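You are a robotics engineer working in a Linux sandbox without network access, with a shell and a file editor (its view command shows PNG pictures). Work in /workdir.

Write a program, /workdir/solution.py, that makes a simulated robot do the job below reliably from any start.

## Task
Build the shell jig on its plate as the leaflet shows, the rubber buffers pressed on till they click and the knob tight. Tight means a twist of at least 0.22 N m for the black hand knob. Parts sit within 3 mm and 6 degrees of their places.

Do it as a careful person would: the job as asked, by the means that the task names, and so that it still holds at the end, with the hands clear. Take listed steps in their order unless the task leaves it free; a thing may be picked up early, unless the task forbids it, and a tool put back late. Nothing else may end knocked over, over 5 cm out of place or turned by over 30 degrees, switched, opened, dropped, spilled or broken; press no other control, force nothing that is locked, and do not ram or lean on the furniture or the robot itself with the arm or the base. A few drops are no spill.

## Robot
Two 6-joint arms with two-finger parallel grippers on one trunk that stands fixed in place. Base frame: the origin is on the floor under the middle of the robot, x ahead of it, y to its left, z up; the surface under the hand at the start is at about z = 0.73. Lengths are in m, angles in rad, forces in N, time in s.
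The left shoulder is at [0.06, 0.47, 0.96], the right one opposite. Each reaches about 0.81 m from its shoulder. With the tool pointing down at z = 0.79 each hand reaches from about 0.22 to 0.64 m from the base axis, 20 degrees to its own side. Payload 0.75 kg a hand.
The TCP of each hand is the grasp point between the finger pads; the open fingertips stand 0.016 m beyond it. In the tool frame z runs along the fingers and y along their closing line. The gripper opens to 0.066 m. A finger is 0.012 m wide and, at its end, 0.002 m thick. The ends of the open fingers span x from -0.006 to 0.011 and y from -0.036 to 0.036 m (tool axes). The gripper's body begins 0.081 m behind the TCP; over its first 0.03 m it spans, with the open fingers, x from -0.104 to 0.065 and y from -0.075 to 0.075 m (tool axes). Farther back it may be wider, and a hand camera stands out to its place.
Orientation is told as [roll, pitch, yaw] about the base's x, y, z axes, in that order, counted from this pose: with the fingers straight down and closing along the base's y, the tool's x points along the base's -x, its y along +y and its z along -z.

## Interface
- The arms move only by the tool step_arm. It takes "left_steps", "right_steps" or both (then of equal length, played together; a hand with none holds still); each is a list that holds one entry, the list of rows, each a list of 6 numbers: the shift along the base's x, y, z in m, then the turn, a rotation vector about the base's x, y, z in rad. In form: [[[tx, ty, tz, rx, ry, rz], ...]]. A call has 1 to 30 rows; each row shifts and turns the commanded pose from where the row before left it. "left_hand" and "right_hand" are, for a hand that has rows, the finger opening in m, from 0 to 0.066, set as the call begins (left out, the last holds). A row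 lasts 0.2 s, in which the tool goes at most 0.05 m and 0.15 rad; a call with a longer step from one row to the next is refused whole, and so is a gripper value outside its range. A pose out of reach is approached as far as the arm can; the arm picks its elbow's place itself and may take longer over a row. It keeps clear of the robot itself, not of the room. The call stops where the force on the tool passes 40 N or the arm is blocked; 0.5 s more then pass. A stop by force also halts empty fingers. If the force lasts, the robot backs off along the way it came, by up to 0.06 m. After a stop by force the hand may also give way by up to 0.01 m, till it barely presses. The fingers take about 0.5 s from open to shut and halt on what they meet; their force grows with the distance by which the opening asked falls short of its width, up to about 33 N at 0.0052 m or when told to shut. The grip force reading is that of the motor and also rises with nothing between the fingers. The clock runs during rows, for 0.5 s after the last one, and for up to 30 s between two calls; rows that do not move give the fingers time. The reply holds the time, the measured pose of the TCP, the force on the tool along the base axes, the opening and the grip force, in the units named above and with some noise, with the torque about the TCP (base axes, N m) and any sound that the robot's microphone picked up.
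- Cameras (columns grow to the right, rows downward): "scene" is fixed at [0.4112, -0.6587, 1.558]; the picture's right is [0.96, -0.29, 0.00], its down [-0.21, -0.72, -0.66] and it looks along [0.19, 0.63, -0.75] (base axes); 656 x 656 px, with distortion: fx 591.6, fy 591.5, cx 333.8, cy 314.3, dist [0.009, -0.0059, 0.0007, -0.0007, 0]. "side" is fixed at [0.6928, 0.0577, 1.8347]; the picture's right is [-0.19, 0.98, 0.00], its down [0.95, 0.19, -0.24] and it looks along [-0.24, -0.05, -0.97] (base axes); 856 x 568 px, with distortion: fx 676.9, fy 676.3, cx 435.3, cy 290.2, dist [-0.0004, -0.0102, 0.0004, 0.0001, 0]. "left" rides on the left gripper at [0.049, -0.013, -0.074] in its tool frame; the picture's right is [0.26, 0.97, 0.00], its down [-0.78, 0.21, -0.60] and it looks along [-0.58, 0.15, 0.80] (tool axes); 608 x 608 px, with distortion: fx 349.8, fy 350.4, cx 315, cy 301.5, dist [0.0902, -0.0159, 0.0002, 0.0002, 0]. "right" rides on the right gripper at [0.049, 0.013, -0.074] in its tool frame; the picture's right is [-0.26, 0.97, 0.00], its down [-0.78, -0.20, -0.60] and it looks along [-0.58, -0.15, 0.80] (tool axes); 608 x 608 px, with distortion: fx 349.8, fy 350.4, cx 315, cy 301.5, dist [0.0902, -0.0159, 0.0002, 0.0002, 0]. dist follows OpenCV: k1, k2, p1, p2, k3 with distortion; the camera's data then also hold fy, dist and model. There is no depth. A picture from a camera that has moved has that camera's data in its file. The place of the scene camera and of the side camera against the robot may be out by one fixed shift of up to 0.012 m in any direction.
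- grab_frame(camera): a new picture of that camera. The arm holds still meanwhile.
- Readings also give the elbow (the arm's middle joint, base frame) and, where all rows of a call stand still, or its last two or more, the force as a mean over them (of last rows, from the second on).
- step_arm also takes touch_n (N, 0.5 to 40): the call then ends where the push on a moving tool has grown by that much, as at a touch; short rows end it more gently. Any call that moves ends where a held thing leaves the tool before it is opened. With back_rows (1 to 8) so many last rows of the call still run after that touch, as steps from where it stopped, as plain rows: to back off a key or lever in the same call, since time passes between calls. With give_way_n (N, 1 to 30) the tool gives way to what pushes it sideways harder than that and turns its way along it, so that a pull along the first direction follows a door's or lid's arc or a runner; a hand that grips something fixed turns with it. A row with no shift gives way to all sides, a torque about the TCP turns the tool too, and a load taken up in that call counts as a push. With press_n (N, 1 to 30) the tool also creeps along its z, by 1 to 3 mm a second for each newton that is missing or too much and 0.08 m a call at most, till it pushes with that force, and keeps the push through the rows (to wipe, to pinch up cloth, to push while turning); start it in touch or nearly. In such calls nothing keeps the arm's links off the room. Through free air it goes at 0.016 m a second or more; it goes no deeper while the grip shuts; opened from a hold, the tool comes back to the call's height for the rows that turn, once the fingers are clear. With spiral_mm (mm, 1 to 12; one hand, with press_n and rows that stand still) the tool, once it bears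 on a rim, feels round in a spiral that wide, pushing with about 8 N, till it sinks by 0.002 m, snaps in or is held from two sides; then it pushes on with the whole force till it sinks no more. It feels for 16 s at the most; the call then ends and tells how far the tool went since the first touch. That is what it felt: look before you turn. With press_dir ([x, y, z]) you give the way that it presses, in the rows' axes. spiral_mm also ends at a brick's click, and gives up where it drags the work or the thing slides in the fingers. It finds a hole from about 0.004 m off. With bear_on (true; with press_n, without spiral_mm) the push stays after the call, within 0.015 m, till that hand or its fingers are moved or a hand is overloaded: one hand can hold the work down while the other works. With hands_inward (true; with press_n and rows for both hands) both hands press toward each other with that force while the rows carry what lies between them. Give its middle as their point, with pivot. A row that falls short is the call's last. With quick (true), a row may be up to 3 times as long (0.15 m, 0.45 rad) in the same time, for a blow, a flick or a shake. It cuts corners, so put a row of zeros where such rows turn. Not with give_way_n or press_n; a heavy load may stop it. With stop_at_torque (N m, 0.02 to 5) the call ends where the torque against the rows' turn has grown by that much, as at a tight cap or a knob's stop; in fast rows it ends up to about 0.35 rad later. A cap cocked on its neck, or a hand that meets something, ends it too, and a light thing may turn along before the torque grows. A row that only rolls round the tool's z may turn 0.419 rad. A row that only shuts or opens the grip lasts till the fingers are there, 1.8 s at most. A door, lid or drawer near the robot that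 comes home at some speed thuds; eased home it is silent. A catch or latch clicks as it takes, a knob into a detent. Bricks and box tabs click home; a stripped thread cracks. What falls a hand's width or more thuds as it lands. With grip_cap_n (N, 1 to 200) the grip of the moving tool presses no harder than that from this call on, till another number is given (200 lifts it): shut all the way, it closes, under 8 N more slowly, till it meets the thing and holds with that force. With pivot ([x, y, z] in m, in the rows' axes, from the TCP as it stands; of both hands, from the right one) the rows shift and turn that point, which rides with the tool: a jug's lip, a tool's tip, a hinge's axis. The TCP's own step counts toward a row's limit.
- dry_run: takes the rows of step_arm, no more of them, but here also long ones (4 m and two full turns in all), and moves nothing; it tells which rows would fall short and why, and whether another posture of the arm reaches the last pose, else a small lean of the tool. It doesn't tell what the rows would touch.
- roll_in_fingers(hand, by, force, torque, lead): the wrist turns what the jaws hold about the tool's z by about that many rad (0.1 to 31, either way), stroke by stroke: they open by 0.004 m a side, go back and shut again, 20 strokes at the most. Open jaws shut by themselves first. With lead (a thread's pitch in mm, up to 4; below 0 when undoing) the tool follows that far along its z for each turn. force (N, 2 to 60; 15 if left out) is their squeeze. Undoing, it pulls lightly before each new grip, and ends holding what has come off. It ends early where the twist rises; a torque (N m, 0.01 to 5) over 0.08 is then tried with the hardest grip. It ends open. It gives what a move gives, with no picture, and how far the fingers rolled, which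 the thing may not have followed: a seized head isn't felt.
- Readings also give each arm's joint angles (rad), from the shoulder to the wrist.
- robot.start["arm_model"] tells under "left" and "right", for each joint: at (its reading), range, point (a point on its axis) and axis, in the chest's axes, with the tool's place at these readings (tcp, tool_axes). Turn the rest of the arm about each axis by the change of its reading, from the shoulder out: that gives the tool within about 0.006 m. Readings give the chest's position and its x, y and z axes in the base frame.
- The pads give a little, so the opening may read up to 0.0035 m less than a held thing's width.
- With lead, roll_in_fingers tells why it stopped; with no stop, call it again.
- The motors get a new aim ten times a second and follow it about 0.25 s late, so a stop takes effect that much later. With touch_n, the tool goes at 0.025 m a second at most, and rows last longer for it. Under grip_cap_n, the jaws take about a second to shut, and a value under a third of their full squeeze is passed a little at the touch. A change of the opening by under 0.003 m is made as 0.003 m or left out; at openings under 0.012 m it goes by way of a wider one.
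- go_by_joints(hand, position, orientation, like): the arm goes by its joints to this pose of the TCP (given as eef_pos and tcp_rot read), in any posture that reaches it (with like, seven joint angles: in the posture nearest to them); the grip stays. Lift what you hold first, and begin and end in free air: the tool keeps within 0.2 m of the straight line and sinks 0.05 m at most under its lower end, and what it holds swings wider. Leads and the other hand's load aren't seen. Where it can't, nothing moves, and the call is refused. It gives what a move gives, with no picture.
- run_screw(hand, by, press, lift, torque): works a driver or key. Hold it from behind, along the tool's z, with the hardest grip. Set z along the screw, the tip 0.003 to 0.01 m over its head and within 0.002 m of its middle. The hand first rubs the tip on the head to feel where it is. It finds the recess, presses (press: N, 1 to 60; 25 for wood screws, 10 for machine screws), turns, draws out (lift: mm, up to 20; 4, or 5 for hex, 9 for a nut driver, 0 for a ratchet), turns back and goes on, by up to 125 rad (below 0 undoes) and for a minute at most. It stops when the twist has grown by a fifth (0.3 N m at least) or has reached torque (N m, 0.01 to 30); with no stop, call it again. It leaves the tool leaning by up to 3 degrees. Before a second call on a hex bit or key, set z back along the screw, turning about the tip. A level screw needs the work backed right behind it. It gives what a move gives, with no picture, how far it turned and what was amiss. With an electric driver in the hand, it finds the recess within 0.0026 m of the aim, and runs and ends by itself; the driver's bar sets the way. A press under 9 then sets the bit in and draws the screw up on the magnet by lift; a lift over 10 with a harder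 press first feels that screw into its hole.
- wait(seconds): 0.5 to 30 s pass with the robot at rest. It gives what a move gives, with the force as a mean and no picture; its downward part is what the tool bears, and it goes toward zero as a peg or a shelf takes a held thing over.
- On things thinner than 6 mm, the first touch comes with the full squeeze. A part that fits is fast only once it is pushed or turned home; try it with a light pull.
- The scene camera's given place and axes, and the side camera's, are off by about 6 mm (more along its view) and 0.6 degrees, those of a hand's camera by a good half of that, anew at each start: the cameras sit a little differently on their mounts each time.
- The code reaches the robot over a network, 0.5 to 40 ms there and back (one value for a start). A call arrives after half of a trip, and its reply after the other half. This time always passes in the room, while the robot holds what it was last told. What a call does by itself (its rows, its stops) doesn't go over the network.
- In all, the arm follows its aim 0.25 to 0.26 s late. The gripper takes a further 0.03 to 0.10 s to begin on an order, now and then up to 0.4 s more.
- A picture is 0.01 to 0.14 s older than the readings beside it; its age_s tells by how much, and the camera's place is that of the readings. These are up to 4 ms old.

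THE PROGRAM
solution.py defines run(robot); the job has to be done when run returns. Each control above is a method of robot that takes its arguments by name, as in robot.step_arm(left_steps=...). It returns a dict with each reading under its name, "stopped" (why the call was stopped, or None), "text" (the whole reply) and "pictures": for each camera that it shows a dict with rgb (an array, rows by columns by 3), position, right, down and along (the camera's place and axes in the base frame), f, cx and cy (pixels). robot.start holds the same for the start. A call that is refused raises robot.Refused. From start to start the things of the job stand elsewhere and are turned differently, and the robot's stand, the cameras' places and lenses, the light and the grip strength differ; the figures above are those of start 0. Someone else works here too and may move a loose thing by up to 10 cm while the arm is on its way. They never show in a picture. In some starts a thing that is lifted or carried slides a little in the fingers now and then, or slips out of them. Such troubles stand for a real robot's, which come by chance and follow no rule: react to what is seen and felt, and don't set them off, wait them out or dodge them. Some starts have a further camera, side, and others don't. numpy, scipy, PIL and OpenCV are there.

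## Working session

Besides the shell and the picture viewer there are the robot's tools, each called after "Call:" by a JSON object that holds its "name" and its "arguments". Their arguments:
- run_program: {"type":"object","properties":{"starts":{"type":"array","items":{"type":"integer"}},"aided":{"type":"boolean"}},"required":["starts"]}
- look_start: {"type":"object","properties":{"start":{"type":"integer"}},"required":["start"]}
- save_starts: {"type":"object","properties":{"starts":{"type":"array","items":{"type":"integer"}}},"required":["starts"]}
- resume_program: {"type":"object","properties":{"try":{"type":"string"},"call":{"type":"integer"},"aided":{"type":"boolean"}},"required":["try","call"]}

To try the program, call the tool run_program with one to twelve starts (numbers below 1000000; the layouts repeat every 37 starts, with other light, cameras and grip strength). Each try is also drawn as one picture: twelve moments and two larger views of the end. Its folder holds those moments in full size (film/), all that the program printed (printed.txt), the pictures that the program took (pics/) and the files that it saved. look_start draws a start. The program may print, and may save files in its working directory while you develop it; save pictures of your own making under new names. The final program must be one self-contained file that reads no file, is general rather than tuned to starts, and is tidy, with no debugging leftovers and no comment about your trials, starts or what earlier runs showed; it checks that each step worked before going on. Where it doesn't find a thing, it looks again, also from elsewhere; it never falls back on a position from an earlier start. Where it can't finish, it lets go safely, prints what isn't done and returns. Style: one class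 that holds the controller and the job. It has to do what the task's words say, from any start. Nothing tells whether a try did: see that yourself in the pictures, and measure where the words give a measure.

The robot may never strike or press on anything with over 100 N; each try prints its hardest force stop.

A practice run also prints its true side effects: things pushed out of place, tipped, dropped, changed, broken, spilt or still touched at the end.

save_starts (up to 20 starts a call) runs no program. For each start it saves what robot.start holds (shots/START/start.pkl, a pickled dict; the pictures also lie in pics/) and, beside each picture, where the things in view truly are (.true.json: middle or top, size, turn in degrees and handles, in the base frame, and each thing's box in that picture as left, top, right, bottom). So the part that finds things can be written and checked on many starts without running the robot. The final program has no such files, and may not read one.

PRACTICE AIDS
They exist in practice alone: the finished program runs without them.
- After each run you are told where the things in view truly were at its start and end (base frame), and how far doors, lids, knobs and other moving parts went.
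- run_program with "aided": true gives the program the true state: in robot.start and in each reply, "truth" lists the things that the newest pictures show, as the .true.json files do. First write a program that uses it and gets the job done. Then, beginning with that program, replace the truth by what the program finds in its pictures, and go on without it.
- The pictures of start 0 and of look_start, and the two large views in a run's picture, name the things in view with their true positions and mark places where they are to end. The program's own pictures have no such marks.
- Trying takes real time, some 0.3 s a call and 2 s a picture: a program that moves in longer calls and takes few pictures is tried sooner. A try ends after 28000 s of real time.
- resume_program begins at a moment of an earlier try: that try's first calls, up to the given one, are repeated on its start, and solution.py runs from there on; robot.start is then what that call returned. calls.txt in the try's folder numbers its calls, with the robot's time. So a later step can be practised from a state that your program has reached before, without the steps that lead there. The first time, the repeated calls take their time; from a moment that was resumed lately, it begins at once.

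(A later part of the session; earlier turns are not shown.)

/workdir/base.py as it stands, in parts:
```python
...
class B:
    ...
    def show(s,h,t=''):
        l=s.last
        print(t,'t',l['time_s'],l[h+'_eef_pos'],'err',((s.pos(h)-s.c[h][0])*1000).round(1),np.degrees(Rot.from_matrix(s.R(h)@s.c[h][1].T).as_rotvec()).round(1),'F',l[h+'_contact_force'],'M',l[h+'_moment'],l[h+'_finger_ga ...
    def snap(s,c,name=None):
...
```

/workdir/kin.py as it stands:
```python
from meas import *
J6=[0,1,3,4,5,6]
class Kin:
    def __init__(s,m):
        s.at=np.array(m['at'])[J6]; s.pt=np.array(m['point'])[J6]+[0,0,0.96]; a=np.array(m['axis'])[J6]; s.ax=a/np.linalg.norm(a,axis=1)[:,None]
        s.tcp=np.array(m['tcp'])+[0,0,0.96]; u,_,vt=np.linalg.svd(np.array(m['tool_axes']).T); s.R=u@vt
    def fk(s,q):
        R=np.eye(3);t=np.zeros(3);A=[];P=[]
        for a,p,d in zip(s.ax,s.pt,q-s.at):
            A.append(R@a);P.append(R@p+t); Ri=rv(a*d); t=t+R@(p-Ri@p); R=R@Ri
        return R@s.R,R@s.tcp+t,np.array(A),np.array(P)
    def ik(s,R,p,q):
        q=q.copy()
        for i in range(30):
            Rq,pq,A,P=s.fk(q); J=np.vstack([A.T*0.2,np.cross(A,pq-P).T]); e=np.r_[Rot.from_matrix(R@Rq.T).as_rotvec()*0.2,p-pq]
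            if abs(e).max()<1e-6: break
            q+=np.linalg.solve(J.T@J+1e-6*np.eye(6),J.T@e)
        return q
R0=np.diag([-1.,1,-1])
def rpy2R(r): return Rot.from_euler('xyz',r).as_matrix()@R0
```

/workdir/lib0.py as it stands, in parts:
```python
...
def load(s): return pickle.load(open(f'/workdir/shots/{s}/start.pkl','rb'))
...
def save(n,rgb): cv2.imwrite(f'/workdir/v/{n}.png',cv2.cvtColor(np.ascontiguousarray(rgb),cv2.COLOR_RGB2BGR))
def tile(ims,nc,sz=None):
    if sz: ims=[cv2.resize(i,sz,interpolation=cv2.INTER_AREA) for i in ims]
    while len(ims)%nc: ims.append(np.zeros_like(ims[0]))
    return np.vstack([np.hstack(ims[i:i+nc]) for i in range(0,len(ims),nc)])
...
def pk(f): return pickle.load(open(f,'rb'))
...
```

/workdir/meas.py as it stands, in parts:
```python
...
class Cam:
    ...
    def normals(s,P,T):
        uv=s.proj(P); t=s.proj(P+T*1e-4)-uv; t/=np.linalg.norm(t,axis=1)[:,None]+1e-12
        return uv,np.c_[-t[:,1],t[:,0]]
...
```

View /workdir/v/a.png

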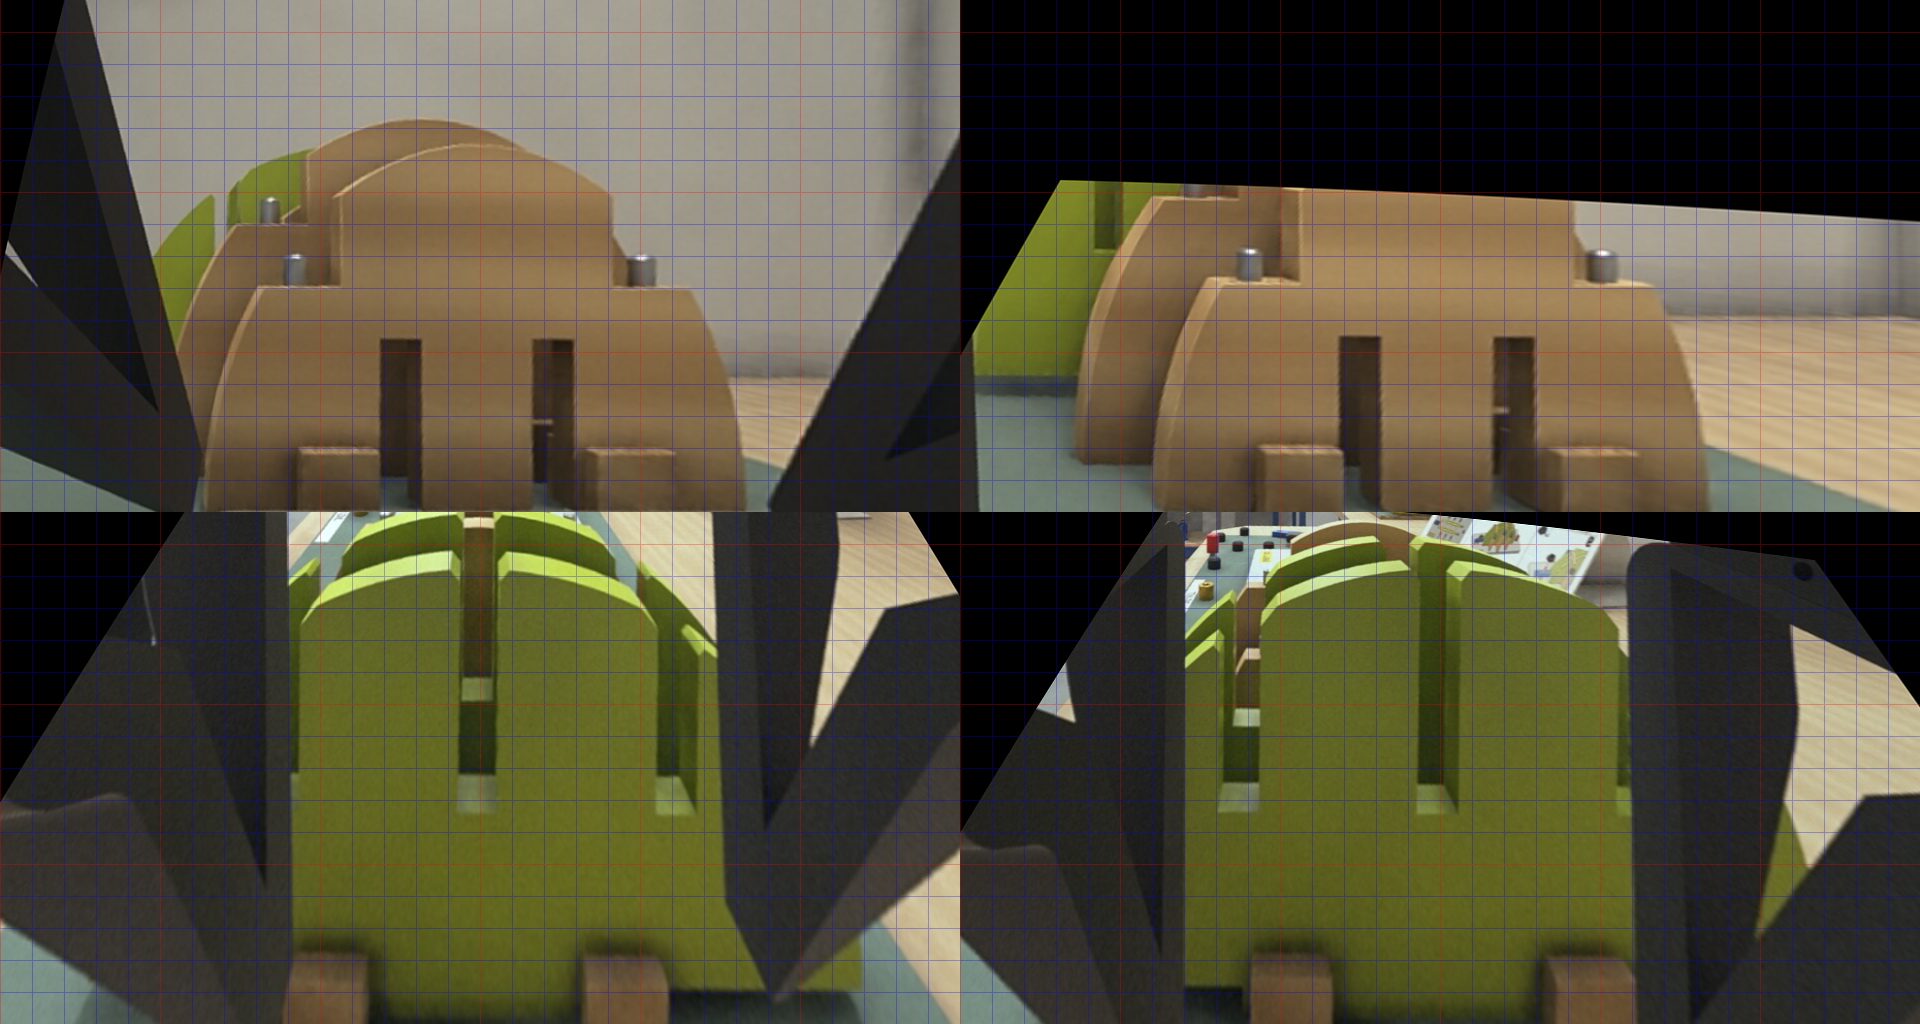

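```bash
cd /workdir
mkdir -p src; cat > src/g1_shapes.py <<'E'
# ---------------------------------------------------------------- small geometry
EX, EY, EZ = np.eye(3)


def turn(vector):
    """Rotation matrix of a rotation vector."""
    return cv2.Rodrigues(np.asarray(vector, float))[0]


def turn_between(new, old):
    """Rotation vector that takes the axes `old` to the axes `new`."""
    return Rotation.from_matrix(new @ old.T).as_rotvec()


def unit(v):
    return v / np.maximum(np.linalg.norm(v, axis=-1, keepdims=True), 1e-12)


def wrap(angle):
    return (angle + np.pi) % (2 * np.pi) - np.pi


def pose(R=None, p=(0, 0, 0)):
    T = np.eye(4)
    T[:3, 3] = p
    if R is not None:
        T[:3, :3] = R
    return T


def inverse(T):
    return pose(T[:3, :3].T, -T[:3, :3].T @ T[:3, 3])


def apply(T, points):
    return np.asarray(points, float) @ T[:3, :3].T + T[:3, 3]


def nudged(T, twist, about=None):
    """T turned by twist[:3] about a point (its origin by default) and shifted by twist[3:]."""
    about = T[:3, 3] if about is None else about
    R = turn(twist[:3])
    return pose(R @ T[:3, :3], about + R @ (T[:3, 3] - about) + twist[3:])


def twist_between(new, old):
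    return np.r_[turn_between(new[:3, :3], old[:3, :3]), new[:3, 3] - old[:3, 3]]


# ---------------------------------------------------------------- shapes (drawn in mm)
def ring(outline, z):
    return np.c_[np.asarray(outline, float), np.full(len(outline), float(z))]


def circle(r, x=0, y=0, n=32):
    a = np.arange(n) * 2 * np.pi / n
    return np.c_[x + r * np.cos(a), y + r * np.sin(a)]


def oblong(x0, x1, y0, y1, r=0):
    if not r:
        return np.array([(x1, y1), (x0, y1), (x0, y0), (x1, y0)], float)
    a = np.linspace(0, np.pi / 2, 6)
    middles = oblong(x0 + r, x1 - r, y0 + r, y1 - r)
    return np.vstack([m + r * np.c_[np.cos(a + k * np.pi / 2), np.sin(a + k * np.pi / 2)]
                      for k, m in enumerate(middles)])


def slab(outline, z0, z1):
    return [ring(outline, z0), ring(outline, z1)]


def lathe(profile, x=0, y=0):
    return [ring(circle(r, x, y), z) for r, z in profile]


def loft_edges(rings, step):
    """Points on the edges of a surface through rings, with tangents and both faces' normals."""
    rings = np.array(rings)
    along = np.roll(rings, -1, axis=1) - rings
    across = np.diff(rings, axis=0)
    faces = unit(np.cross(along[:-1] + along[1:], across))
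    up = np.tile(EZ, (1, rings.shape[1], 1))
    rising = np.sign(across[:, 0, 2]) if len(rings) > 1 else [-1, 1]
    capped = np.concatenate([-up * rising[0], faces, up * rising[-1]])
    if len(rings) > 2 and rising[0] < 0 and rising[-1] < 0 and rings[-1, 0, 2] > 1e-3:
        capped[-1] = up[0]
    start, span, one, two = (np.concatenate([a.reshape(-1, 3), b.reshape(-1, 3)]) for a, b in (
        (rings, rings[:-1]), (along, across), (capped[:-1], faces), (capped[1:], np.roll(faces, 1, axis=1))))
    length = np.linalg.norm(span, axis=1)
    count = np.floor(length / step + 0.9173).astype(int)
    k = np.repeat(np.arange(len(count)), count)
    share = (np.arange(len(k)) - np.repeat(np.cumsum(count) - count, count) + 0.5) / count[k]
    sharp = ((one * two).sum(1) < 0.9) | (len(rings) == 1)
    return start[k] + share[:, None] * span[k], unit(span[k]), one[k], two[k], sharp[k], length[k] / count[k]


def voxels(lofts, size):
    """The solid that the lofts enclose, as a grid that stays a little inside its surface."""
    points = np.vstack([r for rings in lofts for r in rings])
    low, high = points.min(0) - 2 * size, points.max(0) + 2 * size
    nx, ny, nz = np.ceil((high - low) / size).astype(int)
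    grid = np.zeros((nz, ny, nx), np.uint8)
    for k in range(nz):
        z = low[2] + (k + 0.5) * size
        for rings in lofts:
            for a, b in zip(rings, rings[1:]):
                if (a[0, 2] < z) != (b[0, 2] < z):
                    cut = a + (b - a) * (z - a[0, 2]) / (b[0, 2] - a[0, 2])
                    corners = np.round(((cut[:, :2] - low[:2]) / size - 0.5) * 16).astype(np.int32)
                    grid[k] ^= cv2.fillPoly(np.zeros((ny, nx), np.uint8), [corners], 1, shift=4)
        grid[k] = cv2.erode(grid[k], np.ones((3, 3), np.uint8))
    grid[1:-1] &= grid[2:] & grid[:-2]
    return Record(grid=grid > 0, low=low / 1000, high=high / 1000, size=size / 1000)


def shape(*pieces):
    """Edges and solids of a thing. A piece is (lofts, frame, edge step, voxel size or None)."""
    edges, solids = [], []
    for lofts, frame, step, size in pieces:
        R = frame[:3, :3]
        for rings in lofts:
            point, tangent, one, two, sharp, length = loft_edges(rings, step)
            edges.append((apply(frame, point / 1000), tangent @ R.T, one @ R.T, two @ R.T, sharp, length / 1000))
        if size:
            solids.append((frame, voxels(lofts, size)))
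    point, tangent, one, two, sharp, length = (np.concatenate(c) for c in zip(*edges))
    return Record(point=point, tangent=tangent, one=one, two=two, sharp=sharp, length=length, solids=solids)
E
cat > src/g2_view.py <<'E'
# ---------------------------------------------------------------- pictures
def make_view(picture):
    axes = np.array([picture['right'], picture['down'], picture['along']], float).T
    image = cv2.GaussianBlur(np.asarray(picture['rgb'], np.float32), (0, 0), 0.6)
    return Record(T=pose(Rotation.from_matrix(axes).as_matrix(), picture['position']), image=image,
                  f=np.array([picture['f'], picture.get('fy', picture['f'])]),
                  centre=np.array([picture['cx'], picture['cy']]),
                  dist=np.array(picture.get('dist', np.zeros(5)), float),
                  hidden=np.zeros(image.shape[:2], bool))


def project(view, points):
    local = (points - view.T[:3, 3]) @ view.T[:3, :3]
    depth = np.maximum(local[:, 2], 1e-3)
    x, y = local[:, 0] / depth, local[:, 1] / depth
    k1, k2, p1, p2 = view.dist[:4]
    r2 = np.minimum(x * x + y * y, 2.5)
    gain = 1 + k1 * r2 + k2 * r2 * r2
    return np.c_[x * gain + 2 * p1 * x * y + p2 * (r2 + 2 * x * x),
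                 y * gain + 2 * p2 * x * y + p1 * (r2 + 2 * y * y)] * view.f + view.centre


def rays(view, pixels):
    matrix = np.array([[view.f[0], 0, view.centre[0]], [0, view.f[1], view.centre[1]], [0, 0, 1]])
    flat = cv2.undistortPoints(np.asarray(pixels, float).reshape(-1, 1, 2), matrix, view.dist).reshape(-1, 2)
    return unit(np.c_[flat, np.ones(len(flat))] @ view.T[:3, :3].T)


def on_level(view, pixels, z):
    """Where the rays through the pixels meet the level z."""
    way = rays(view, pixels)
    return view.T[:3, 3] + way * ((z - view.T[2, 3]) / np.minimum(way[:, 2], -1e-3))[:, None]


def in_sight(view, pixels):
    height, width = view.hidden.shape
    inside = ((pixels > 3) & (pixels < (width - 4, height - 4))).all(1)
    u, v = np.clip(pixels + 0.5, 0, (width - 1, height - 1)).astype(int).T
    return inside & ~view.hidden[v, u]


def covered(eye, points, bodies):
    """Which of the points lie behind one of the bodies, seen from the eye."""
    result = np.zeros(len(points), bool)
    for body in bodies:
        for frame, solid in body.shape.solids:
            into = inverse(body.T @ frame)
            start = apply(into, points)
            way = apply(into, eye) - start
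            far = np.linalg.norm(way, axis=1)
            way = way / far[:, None] + 1e-9
            a, b = (solid.low - start) / way, (solid.high - start) / way
            enter = np.maximum(np.minimum(a, b).max(1), 0.0007)
            leave = np.minimum(np.maximum(a, b).min(1), far)
            k = np.nonzero((leave > enter) & ~result)[0]
            if len(k):
                t = enter[k, None] + (leave - enter)[k, None] * np.linspace(0.01, 0.99, 24) ** 1.3
                cell = ((start[k, None] + t[..., None] * way[k, None] - solid.low) / solid.size).astype(int)
                cell = np.clip(cell, 0, np.array(solid.grid.shape[::-1]) - 1)
                result[k] = solid.grid[cell[..., 2], cell[..., 1], cell[..., 0]].any(1)
    return result


def visible_edges(view, body, bodies, spacing=3.0):
    """Indices of evenly spread edge points of the body that the view should show."""
    s = body.shape
    eye = apply(inverse(body.T), view.T[:3, 3])
    sight = eye - s.point
    one, two = (s.one * sight).sum(1) > 0, (s.two * sight).sum(1) > 0
    k = np.nonzero((one != two) | (s.sharp & one))[0]
    points = apply(body.T, s.point[k])
    pixels = project(view, points)
    keep = in_sight(view, pixels) & ((points - view.T[:3, 3]) @ view.T[:3, 2] > 0.015)
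    k, points, pixels = k[keep], points[keep], pixels[keep]
    onward = project(view, points + (s.tangent[k] * s.length[k, None]) @ body.T[:3, :3].T)
    count = np.floor(np.cumsum(np.minimum(np.linalg.norm(onward - pixels, axis=1) / spacing, 1)) + 0.5)
    keep = np.diff(count, prepend=0) > 0
    k, points = k[keep], points[keep]
    return k[~covered(view.T[:3, 3], points, bodies)]


def match_edges(view, points, tangents, sigma):
    """For each edge point: how far off (px) the likeliest edge of the picture runs, how that
    changes as the point moves (px per m), and how far the match can be trusted."""
    pixels = project(view, points)
    along = unit(project(view, points + 1e-4 * tangents) - pixels)
    normal = np.c_[-along[:, 1], along[:, 0]]
    reach = int(np.ceil(2.5 * sigma))
    offsets = np.arange(-reach - 1.5, reach + 2)
    lines = []
    for side in (-1.5, 0, 1.5):
        at = (pixels[:, None] + side * along[:, None] + offsets[:, None] * normal[:, None]).astype(np.float32)
        lines.append(cv2.remap(view.image, at[..., 0], at[..., 1], cv2.INTER_LINEAR, borderMode=cv2.BORDER_REPLICATE))
    profile = sum(lines) / 3
    step = np.linalg.norm(np.diff(profile, axis=1), axis=2)
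    a, b, c = step[:, :-2], step[:, 1:-1], step[:, 2:]
    slant = np.linalg.norm(lines[2] - lines[0], axis=2)
    slant = (slant[:, 1:-2] + slant[:, 2:-1]) / 6
    strength = np.maximum(b - 1.5 * slant, 0) * ((b > a) & (b >= c) & (b > 3.5))
    off = np.arange(-reach, reach + 1) + np.clip(0.5 * (a - c) / np.minimum(a - 2 * b + c, -1e-6), -0.5, 0.5)
    weight = (strength / (strength + 8)) ** 2 * np.exp(-0.5 * (off / sigma) ** 2)
    best = np.arange(len(points)), weight.argmax(1)
    off = off[best]
    trust = weight[best] / (weight.sum(1) + 0.1) * in_sight(view, pixels + off[:, None] * normal)
    slope = np.stack([((project(view, points + 1e-5 * e) - pixels) * normal).sum(1) for e in np.eye(3)], 1) / 1e-5
    return off, slope, trust
E
cat > src/head.py <<'E'
from types import SimpleNamespace as Record

import cv2
import numpy as np
from scipy.spatial.transform import Rotation

E
cat > b1.py <<'E'
import pickle
exec(open('/workdir/src/head.py').read()+open('/workdir/src/g1_shapes.py').read()+open('/workdir/src/g2_view.py').read())
from lib0 import save,tile,pk,load,truth
np.set_printoptions(linewidth=200,suppress=True)
# board frame: origin on the mat under the jig's middle
G=dict(px=99.5,py0=-203,py1=171,pz=13,pr=8,sx=24,sw=6.4,sl=60.5,sc=1.2,sd=10.5,hy=148,hr=5.2,ey=-186,er=4.2,ty=-160,tr=3.9,th=44,
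 lx0=-88.3,lx1=-70.2,ly0=-187.5,ly1=-112,mx0=-177,mx1=136,my0=-403,my1=403,bx0=84.3,bx1=123.3,by0=-374.5,by1=-245,bz=11,
 kx1=-163,ky0=-75,ky1=75,b1r=5.2,b2r=4.2,b1y=-270,b2y=-345,bhx=104,cx0=32,cx1=56,cw0=6.6,cw1=12.5,ch=20,rx=-10,ry=216,
 Ltab=60,Lth=10,Lsb=55.5,Lsw=6.5,Ly=62,Lc=2.5,lw=42.5,ls=71,lp=54,tw=50,ts=82,tp=61,pgr=4,pgh=10,Csw=6.5,Csh=54.5,
 nh0=2,)
I4=np.eye(4)
UP=pose(np.array([[1,0,0],[0,0,-1],[0,1,0.]]))
def hole(r,x,y,top,depth,c=1.2): return lathe([(r+c,top),(r,top-c),(r,top-depth)],x,y)
def board(g,vox=True):
    v=lambda s:s if vox else None
    plate=[slab(oblong(-g.px,g.px,g.py0,g.py1,g.pr),0,g.pz),hole(g.hr,0,g.hy,g.pz,10),hole(g.er,0,g.ey,g.pz,10)]
    for x in(-g.sx,g.sx):
        plate.append([ring(oblong(x-g.sw-c,x+g.sw+c,-g.sl-c,g.sl+c),g.pz-d) for c,d in((g.sc,0),(0,g.sc),(0,g.sd))])
    block=[slab(oblong(g.bx0,g.bx1,g.by0,g.by1,3),0,g.bz),hole(g.b1r,g.bhx,g.b1y,g.bz,9,0.01),hole(g.b2r,g.bhx,g.b2y,g.bz,9,0.01)]
    stud=[lathe([(g.tr,g.pz),(g.tr,g.pz+g.th-1),(g.tr-1,g.pz+g.th)],0,g.ty)]
    cheeks=[slab(oblong(*sorted((g.rx+a*g.cx0,g.rx+a*g.cx1)),*sorted((g.ry+43*k+b*g.cw0,g.ry+43*k+b*g.cw1))),0,g.ch) for k in range(5) for a in(-1,1) for b in(-1,1)]
    flat=[[ring(oblong(g.lx0,g.lx1,g.ly0,g.ly1),g.pz)],[ring(oblong(g.mx0,g.kx1,g.ky0,g.ky1),0)],[ring(oblong(g.mx0,g.mx1,g.my0,g.my1),0)]]
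    return shape((plate,I4,1.5,v(0.6)),(block,I4,1.5,v(0.6)),(stud,I4,1.5,v(0.5)),(cheeks,I4,2,v(1)),(flat,I4,2,None))
def arc(a,c,x0,x1,n):
    t=np.linspace(np.arccos(x0/a),np.arccos(x1/a),n); return np.c_[a*np.cos(t),c*np.sin(t)]
def mirrored(h): return np.vstack([h,h[::-1]*[-1,1]])
def longrib(g,vox=True):
    k=np.sqrt(1-(24/98)**2); a,c=125*k,135*k; H=lambda x:c*np.sqrt(1-(x/a)**2); w=g.Lsw
    h=np.vstack([[(g.Ltab,-g.Lth),(g.Ltab,0)],arc(a,c,a,g.Ly+w+g.Lc,16),[(g.Ly+w,H(g.Ly+w)-g.Lc-1.5),(g.Ly+w,g.Lsb),(g.Ly-w,g.Lsb),(g.Ly-w,H(g.Ly-w)-g.Lc)],arc(a,c,g.Ly-w-g.Lc,w+g.Lc,8),[(w,H(w)-g.Lc),(w,g.Lsb)]])
    return shape(([slab(mirrored(h),-6,6)],UP,2,0.6 if vox else None))
def crossrib(g,tall,vox=True):
    k=1 if tall else np.sqrt(1-(62/125)**2); a,c=98*k,135*k; wl,sh,pg=(g.tw,g.ts,g.tp) if tall else (g.lw,g.ls,g.lp); w=g.Csw
    h=np.vstack([[(24-w,0),(24-w,g.Csh),(24+w,g.Csh),(24+w,0)],arc(a,c,a,a*np.sqrt(1-(sh/c)**2),12),[(wl,sh)],arc(a,c,wl,3,9)])
    pegs=[lathe([(g.pgr,sh),(g.pgr,sh+g.pgh-1),(g.pgr-1,sh+g.pgh)],x) for x in(-pg,pg)]
    return shape(([slab(mirrored(h),-6,6)],UP,2,0.6 if vox else None),(pegs,I4,1.5,0.5 if vox else None))
def scene(G,vox=True):
    g=Record(**G); B=pose(p=[0.52,0.03,0.742]); L=longrib(g,vox); lo=crossrib(g,0,vox)
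    S=[Record(shape=board(g,vox),T=B)]
    for k,(s,z) in enumerate([(lo,0),(crossrib(g,1,vox),0),(lo,0),(L,g.Lth),(L,g.Lth)]): S.append(Record(shape=s,T=B@pose(p=np.array([g.rx,g.ry+43*k,z])/1000)))
    return S
def darkmask(v):
    dark=(v.image.max(2)<(62 if np.median(v.image)<170 else 95)).astype(np.uint8)
    n,l,st,_=cv2.connectedComponentsWithStats(cv2.morphologyEx(dark,cv2.MORPH_OPEN,np.ones((5,5))))
    v.hidden=cv2.dilate(np.isin(l,[i for i in range(1,n) if st[i,4]>3000]).astype(np.uint8),np.ones((11,11)))>0
def overlay(v,S,sc=1,sig=1.0,crop=None,free=None):
    im=cv2.resize(np.clip(v.image,0,255).astype(np.uint8),None,fx=sc,fy=sc,interpolation=cv2.INTER_CUBIC)
    for b in (free or S):
        k=visible_edges(v,b,S)
        if not len(k): continue
        P=apply(b.T,b.shape.point[k]); off,_,tr=match_edges(v,P,b.shape.tangent[k]@b.T[:3,:3].T,sig)
        for u,t in zip(project(v,P),tr): cv2.circle(im,tuple((((u+0.5)*sc-0.5)*16).astype(int)),16,(0,90,255) if t>0.3 else (255,0,0),-1,cv2.LINE_AA,4)
    return im[::-1,::-1].copy()
if __name__=='__main__':
    import time
    t=time.time(); S=scene(G); print(time.time()-t,[len(b.shape.point) for b in S])
    c2=pk('cams2.pkl'); ims=[]
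    for i in(8,31):
        v=make_view(pk(f'runs/006_start0/p{i:03d}.pkl')); v.T=pose(*c2[i]); darkmask(v); t=time.time(); ims.append(overlay(v,S,1.5)); print(time.time()-t)
    save('a',tile(ims,2))
E
python3 b1.py
```

```text
0.05697917938232422 [9274, 1746, 1810, 1746, 1462, 1462]
0.07565093040466309
0.07356142997741699
```

View /workdir/v/a.png

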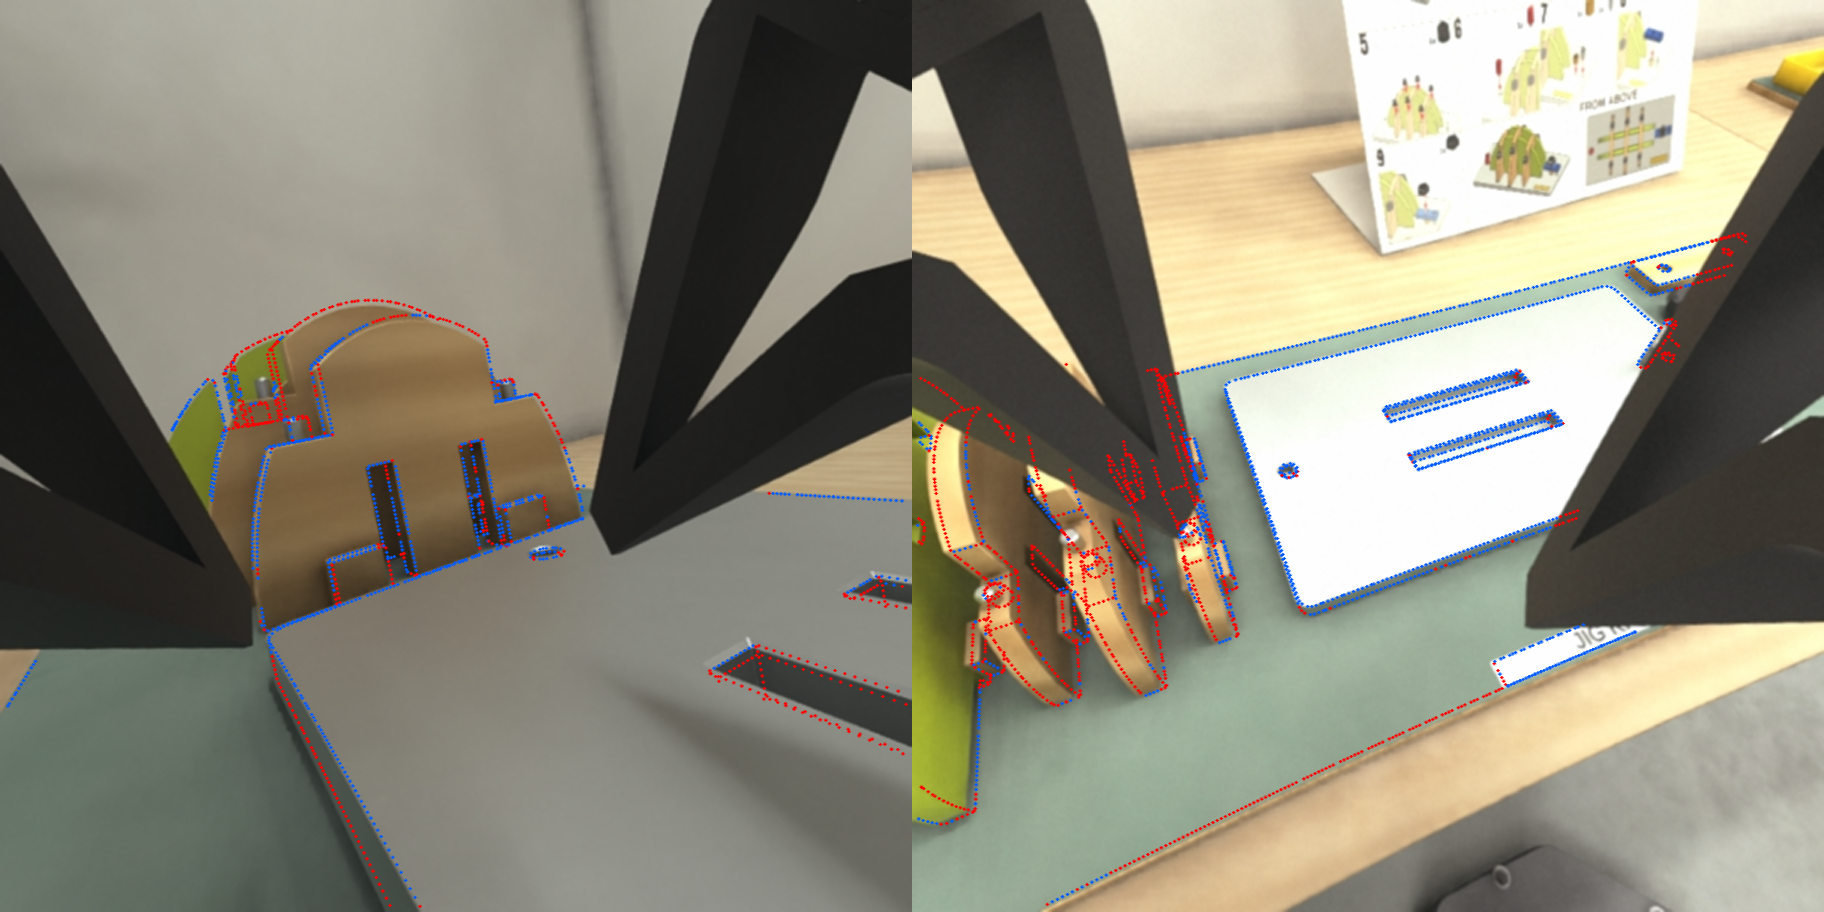

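```bash
cd /workdir; python3 -c "
from lib0 import *
ims=[]
for i in (63,64,65,66,67,32):
    im=pk(f'runs/007_start6/p{i:03d}.pkl')['rgb'].astype(float)
    im=(255*np.clip(im/140,0,1)**0.8).astype(np.uint8).copy()
    for k in range(0,608,50):
        cv2.line(im,(k,0),(k,8),(255,0,0),1); cv2.line(im,(0,k),(8,k),(255,0,0),1)
    ims.append(im)
save('a',tile(ims,3))
"
```

```text
(no output)
```

View /workdir/v/a.png

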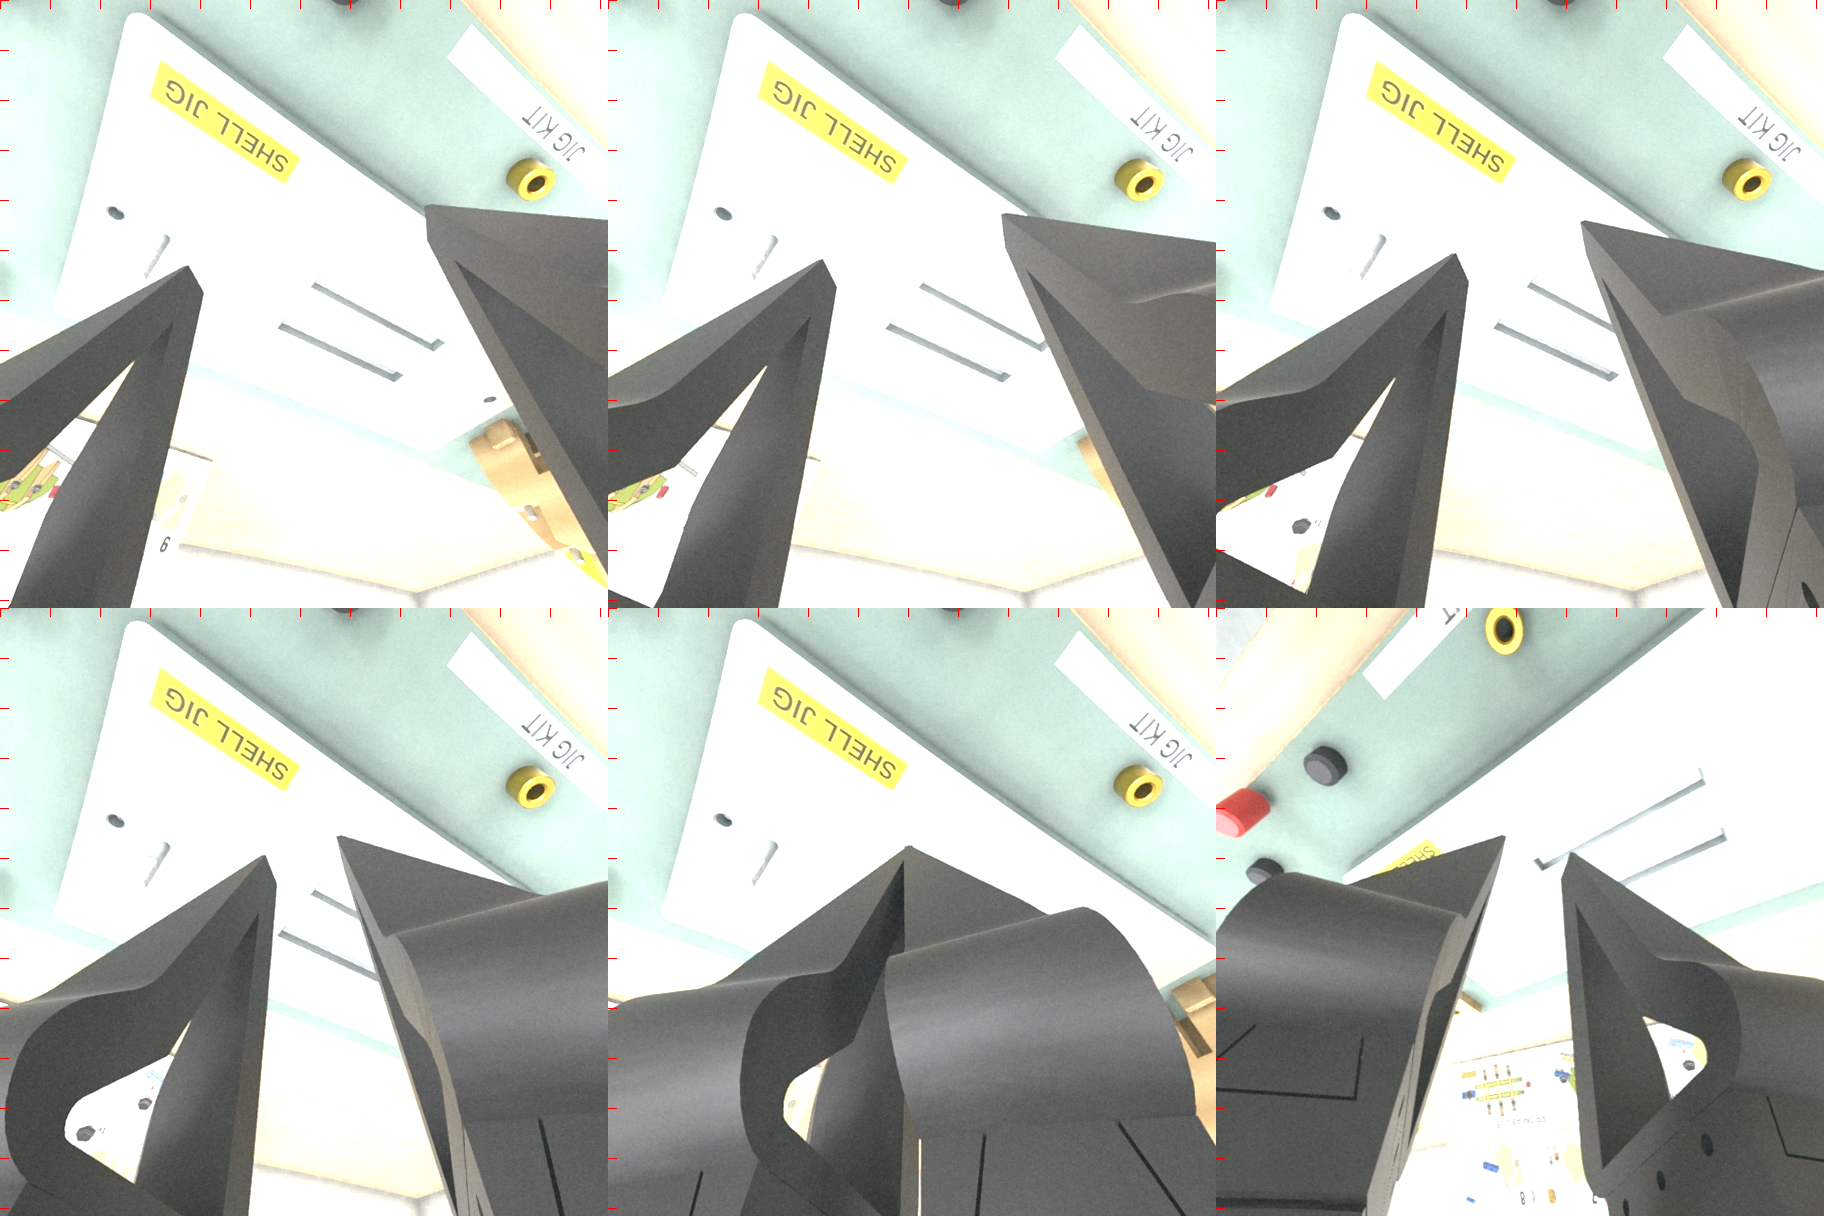

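```bash
cd /workdir; cat > b2.py <<'E'
from b1 import *
from kin import rpy2R
def toolview(d,read,h):
    v=make_view(d); Tt=pose(rpy2R(read[h+'_tcp_rot']),read[h+'_eef_pos']); v.T=inverse(Tt)@v.T; return v
if __name__=='__main__':
  for h in('left','right'):
    Ts=[toolview(load(s)['pictures'][h],load(s),h).T for s in range(10)]
    print(h,np.mean(Ts,0).round(4),np.std(Ts,0).max())
  def bp(i,uv,y):
    d=pk(f'runs/007_start6/p{i:03d}.pkl'); v=toolview(d,d['read'],d['cam']); w=rays(v,uv); o=v.T[:3,3]
    print(i,((o+w*((y-o[1])/w[:,1])[:,None])*1000).round(1).tolist())
  bp(63,[(188,266),(203,292),(131,607),(0,480),(0,400)],-0.033)
  bp(65,[(1455-1216,254),(1468-1216,283),(1423-1216,607),(1320-1216,388),(1,415)],-0.0175)
  bp(66,[(265,855-608),(276,883-608),(248,607),(148,987-608),(60,1005-608),(15,1070-608),(6,1130-608),(30,1183-608)],-0.01)
  bp(66,[(338,836-608),(456,607),(385,935-608)],0.01)
  def tr(a,b):
    A=np.zeros((3,3));B=np.zeros(3)
    for i,uv,y in(a,b):
        d=pk(f'runs/007_start6/p{i:03d}.pkl'); v=toolview(d,d['read'],d['cam']); w=rays(v,[uv])[0]; o=v.T[:3,3]-[0,y,0]; M=np.eye(3)-np.outer(w,w); A+=M;B+=M@o
    print('tri',(np.linalg.solve(A,B)*1000).round(1))
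  tr((63,(188,266),-.033),(66,(265,247),-.01)); tr((63,(203,292),-.033),(66,(276,275),-.01)); tr((63,(426,206),.033),(66,(338,228),.01))
  tr((66,(385,327),.01),(67,(887-608,958-608),0.0)); tr((65,(1662-1216,316),.0175),(66,(385,327),.01))
  bp(67,[(1085-608,908-608),(1196-608,1112-608)],0.018); bp(67,[(1085-608,908-608),(1196-608,1112-608)],0.022)
E
python3 b2.py
```

```text
left [[ 0.2564 -0.7758 -0.5766  0.0483]
 [ 0.9666  0.2057  0.153  -0.0127]
 [-0.0001 -0.5965  0.8026 -0.0738]
 [ 0.      0.      0.      1.    ]] 0.0009082620157578724
right [[-0.2554 -0.776  -0.5767  0.0485]
 [ 0.9668 -0.205  -0.1524  0.0127]
 [ 0.0001 -0.5965  0.8026 -0.0738]
 [ 0.      0.      0.      1.    ]] 0.001189603819440409
63 [[10.1, -33.0, 8.2], [1.2, -33.0, 8.4], [-13.3, -33.0, -55.6], [17.5, -33.0, -51.6], [23.7, -33.0, -45.3]]
65 [[11.4, -17.5, 6.0], [2.2, -17.5, 6.0], [-7.9, -17.5, -58.1], [24.9, -17.5, -47.8], [31.6, -17.5, -55.7]]
66 [[12.7, -10.0, 3.3], [4.4, -10.0, 3.3], [-3.6, -10.0, -59.9], [27.3, -10.0, -50.8], [33.6, -10.0, -57.6], [33.4, -10.0, -62.0], [31.7, -10.0, -64.5], [28.4, -10.0, -65.9]]
66 [[28.0, 10.0, -29.2], [110.5, 10.0, -89.0], [106.1, 10.0, -138.0]]
tri [ 7.7 -3.  13.7]
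tri [-1.9 -3.1 14. ]
tri [ 8.6 -2.1 12.8]
tri [ 27.2   3.  -50. ]
tri [ 19.5   3.3 -41.2]
67 [[35.1, 18.0, -57.9], [33.6, 18.0, -67.7]]
67 [[25.6, 22.0, -46.7], [22.9, 22.0, -63.4]]
```

```bash
cd /workdir; cat > b3.py <<'E'
from b2 import *
F=dict(xa=-2.5,xb=7.7,zt=14,t0=2,xA=-14,xB=20,t1=16,t2=16,y0=0,y1=0)
def finger(f,s):
    f=Record(**f)
    rings=[np.array([(f.xB,f.t1+f.y1,-30),(f.xA,f.t2+f.y1,-30),(f.xA,f.y1,-30),(f.xB,f.y1,-30)]),np.array([(f.xb,f.t0+f.y0,f.zt),(f.xa,f.t0+f.y0,f.zt),(f.xa,f.y0,f.zt),(f.xb,f.y0,f.zt)])]
    if s<0: rings=[(r*[1,-1,1])[::-1] for r in rings]
    sh=shape(([rings],I4,0.6,None)); sh.sharp=sh.sharp&False
    k=sh.point[:,2]>-0.0295
    return sh,k
V=[]
for s in range(40):
    d=load(s)
    for h in('left','right'): V.append((toolview(d['pictures'][h],d,h),0.066,(s,h)))
for i in(29,30,31,63,64,65):
    d=pk(f'runs/007_start6/p{i:03d}.pkl'); V.append((toolview(d,d['read'],d['cam']),d['read'][d['cam']+'_finger_gap'],(6,d['cam'])))
NOM={h:np.array([[0.256*s,-0.7759,-0.5766,0.0485],[0.9667,0.2053*s,0.1527*s,-0.0127*s],[0,-0.5965,0.8026,-0.0738],[0,0,0,1]]) for h,s in(('left',1),('right',-1))}
for h in NOM: NOM[h][:3,:3]=Rotation.from_matrix(NOM[h][:3,:3]).as_matrix()
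ids=sorted({k for _,_,k in V}); M={k:NOM[k[1]].copy() for k in ids}
keys=[k for k in F if k not in('t2',)]
for it,sig in enumerate([14,12,10,8,6,5,4,3,2,2,1.5,1,1,1,1]):
    n=len(keys)+6*len(ids); H=np.zeros((n,n)); b=np.zeros(n); tot=0;ss=0;cnt=0
    sh={s:finger(F,s) for s in(-1,1)}; dP={s:[(finger({**F,k:F[k]+1e-6},s)[0].point-sh[s][0].point)/1e-6 for k in keys] for s in sh}
    for v,g,key in V:
        v.T=M[key]
        for s in sh:
            body=Record(shape=sh[s][0],T=pose(p=[0,s*g/2,0])); k=visible_edges(v,body,[]); k=k[sh[s][1][k]]
            P=apply(body.T,body.shape.point[k]); off,sl,tr=match_edges(v,P,body.shape.tangent[k],sig); w=np.sqrt(tr)/sig/3
            J=np.zeros((len(k),n)); o=len(keys)+6*ids.index(key)
            if it>3:
                for j in range(len(keys)): J[:,j]=(sl*dP[s][j][k]).sum(1)
            J[:,o:o+3]=-np.cross(P-v.T[:3,3],sl); J[:,o+3:o+6]=-sl; J*=w[:,None]
            c=list(range(len(keys)))+list(range(o,o+6)); H[np.ix_(c,c)]+=J[:,c].T@J[:,c]; b[c]+=J[:,c].T@(off*w); tot+=tr.sum(); ss+=(tr*off**2).sum(); cnt+=len(k)
    L=np.r_[[1/0.005]*3,[1/0.002]*3]**2
    for j,key in enumerate(ids):
        o=len(keys)+6*j; H[range(o,o+6),range(o,o+6)]+=L; b[o:o+6]-=L*twist_between(M[key],NOM[key[1]])
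    H[range(len(keys)),range(len(keys))]+=1/2**2
    x=np.linalg.solve(H,b)
    for j,k in enumerate(keys): F[k]+=x[j]
    for j,key in enumerate(ids): M[key]=nudged(M[key],x[len(keys)+6*j:][:6])
    print(sig,round(tot/cnt,2),round(np.sqrt(ss/tot),2),{k:round(float(v),2) for k,v in F.items()}) if it%3==2 else 0
E=np.array([twist_between(M[k],NOM[k[1]]) for k in ids]); print(np.degrees(E[:,:3].std(0)),E[:,3:].std(0)*1000,abs(E[:,3:]).max(0)*1000,E.mean(0)*1000)
pickle.dump((F,M,NOM),open('fing.pkl','wb'))
ims=[]
for v,g,key in (V[3],V[-1]):
    v.T=M[key]; S=[Record(shape=finger(F,s)[0],T=pose(p=[0,s*g/2,0])) for s in(-1,1)]; ims.append(overlay(v,S,1.5)[250:700])
save('a',tile(ims,2))
E
python3 b3.py
```

```text
10 0.77 4.76 {'xa': -2.5, 'xb': 7.7, 'zt': 14.0, 't0': 2.0, 'xA': -14.0, 'xB': 20.0, 't1': 16.0, 't2': 16.0, 'y0': 0.0, 'y1': 0.0}
5 0.83 1.48 {'xa': -0.34, 'xb': 9.2, 'zt': 13.6, 't0': 1.75, 'xA': -15.39, 'xB': 18.03, 't1': 16.56, 't2': 16.0, 'y0': -1.27, 'y1': 2.72}
2 0.86 0.54 {'xa': -1.56, 'xb': 8.26, 'zt': 15.76, 't0': 1.77, 'xA': -17.61, 'xB': 17.37, 't1': 17.57, 't2': 16.0, 'y0': -0.49, 'y1': 3.84}
1 0.87 0.24 {'xa': -2.23, 'xb': 7.74, 'zt': 16.95, 't0': 1.74, 'xA': -18.63, 'xB': 17.19, 't1': 17.62, 't2': 16.0, 'y0': -0.08, 'y1': 4.34}
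1 0.87 0.18 {'xa': -2.26, 'xb': 7.7, 'zt': 17.0, 't0': 1.74, 'xA': -18.67, 'xB': 17.17, 't1': 17.65, 't2': 16.0, 'y0': -0.06, 'y1': 4.35}
[0.14221497 0.09749055 0.18417727] [2.63293357 2.27053742 2.93432484] [7.02903772 5.02383862 6.52094409] [-0.35632709  0.00300616  0.09579434  0.00004015  0.13869589 -0.00001978]
```

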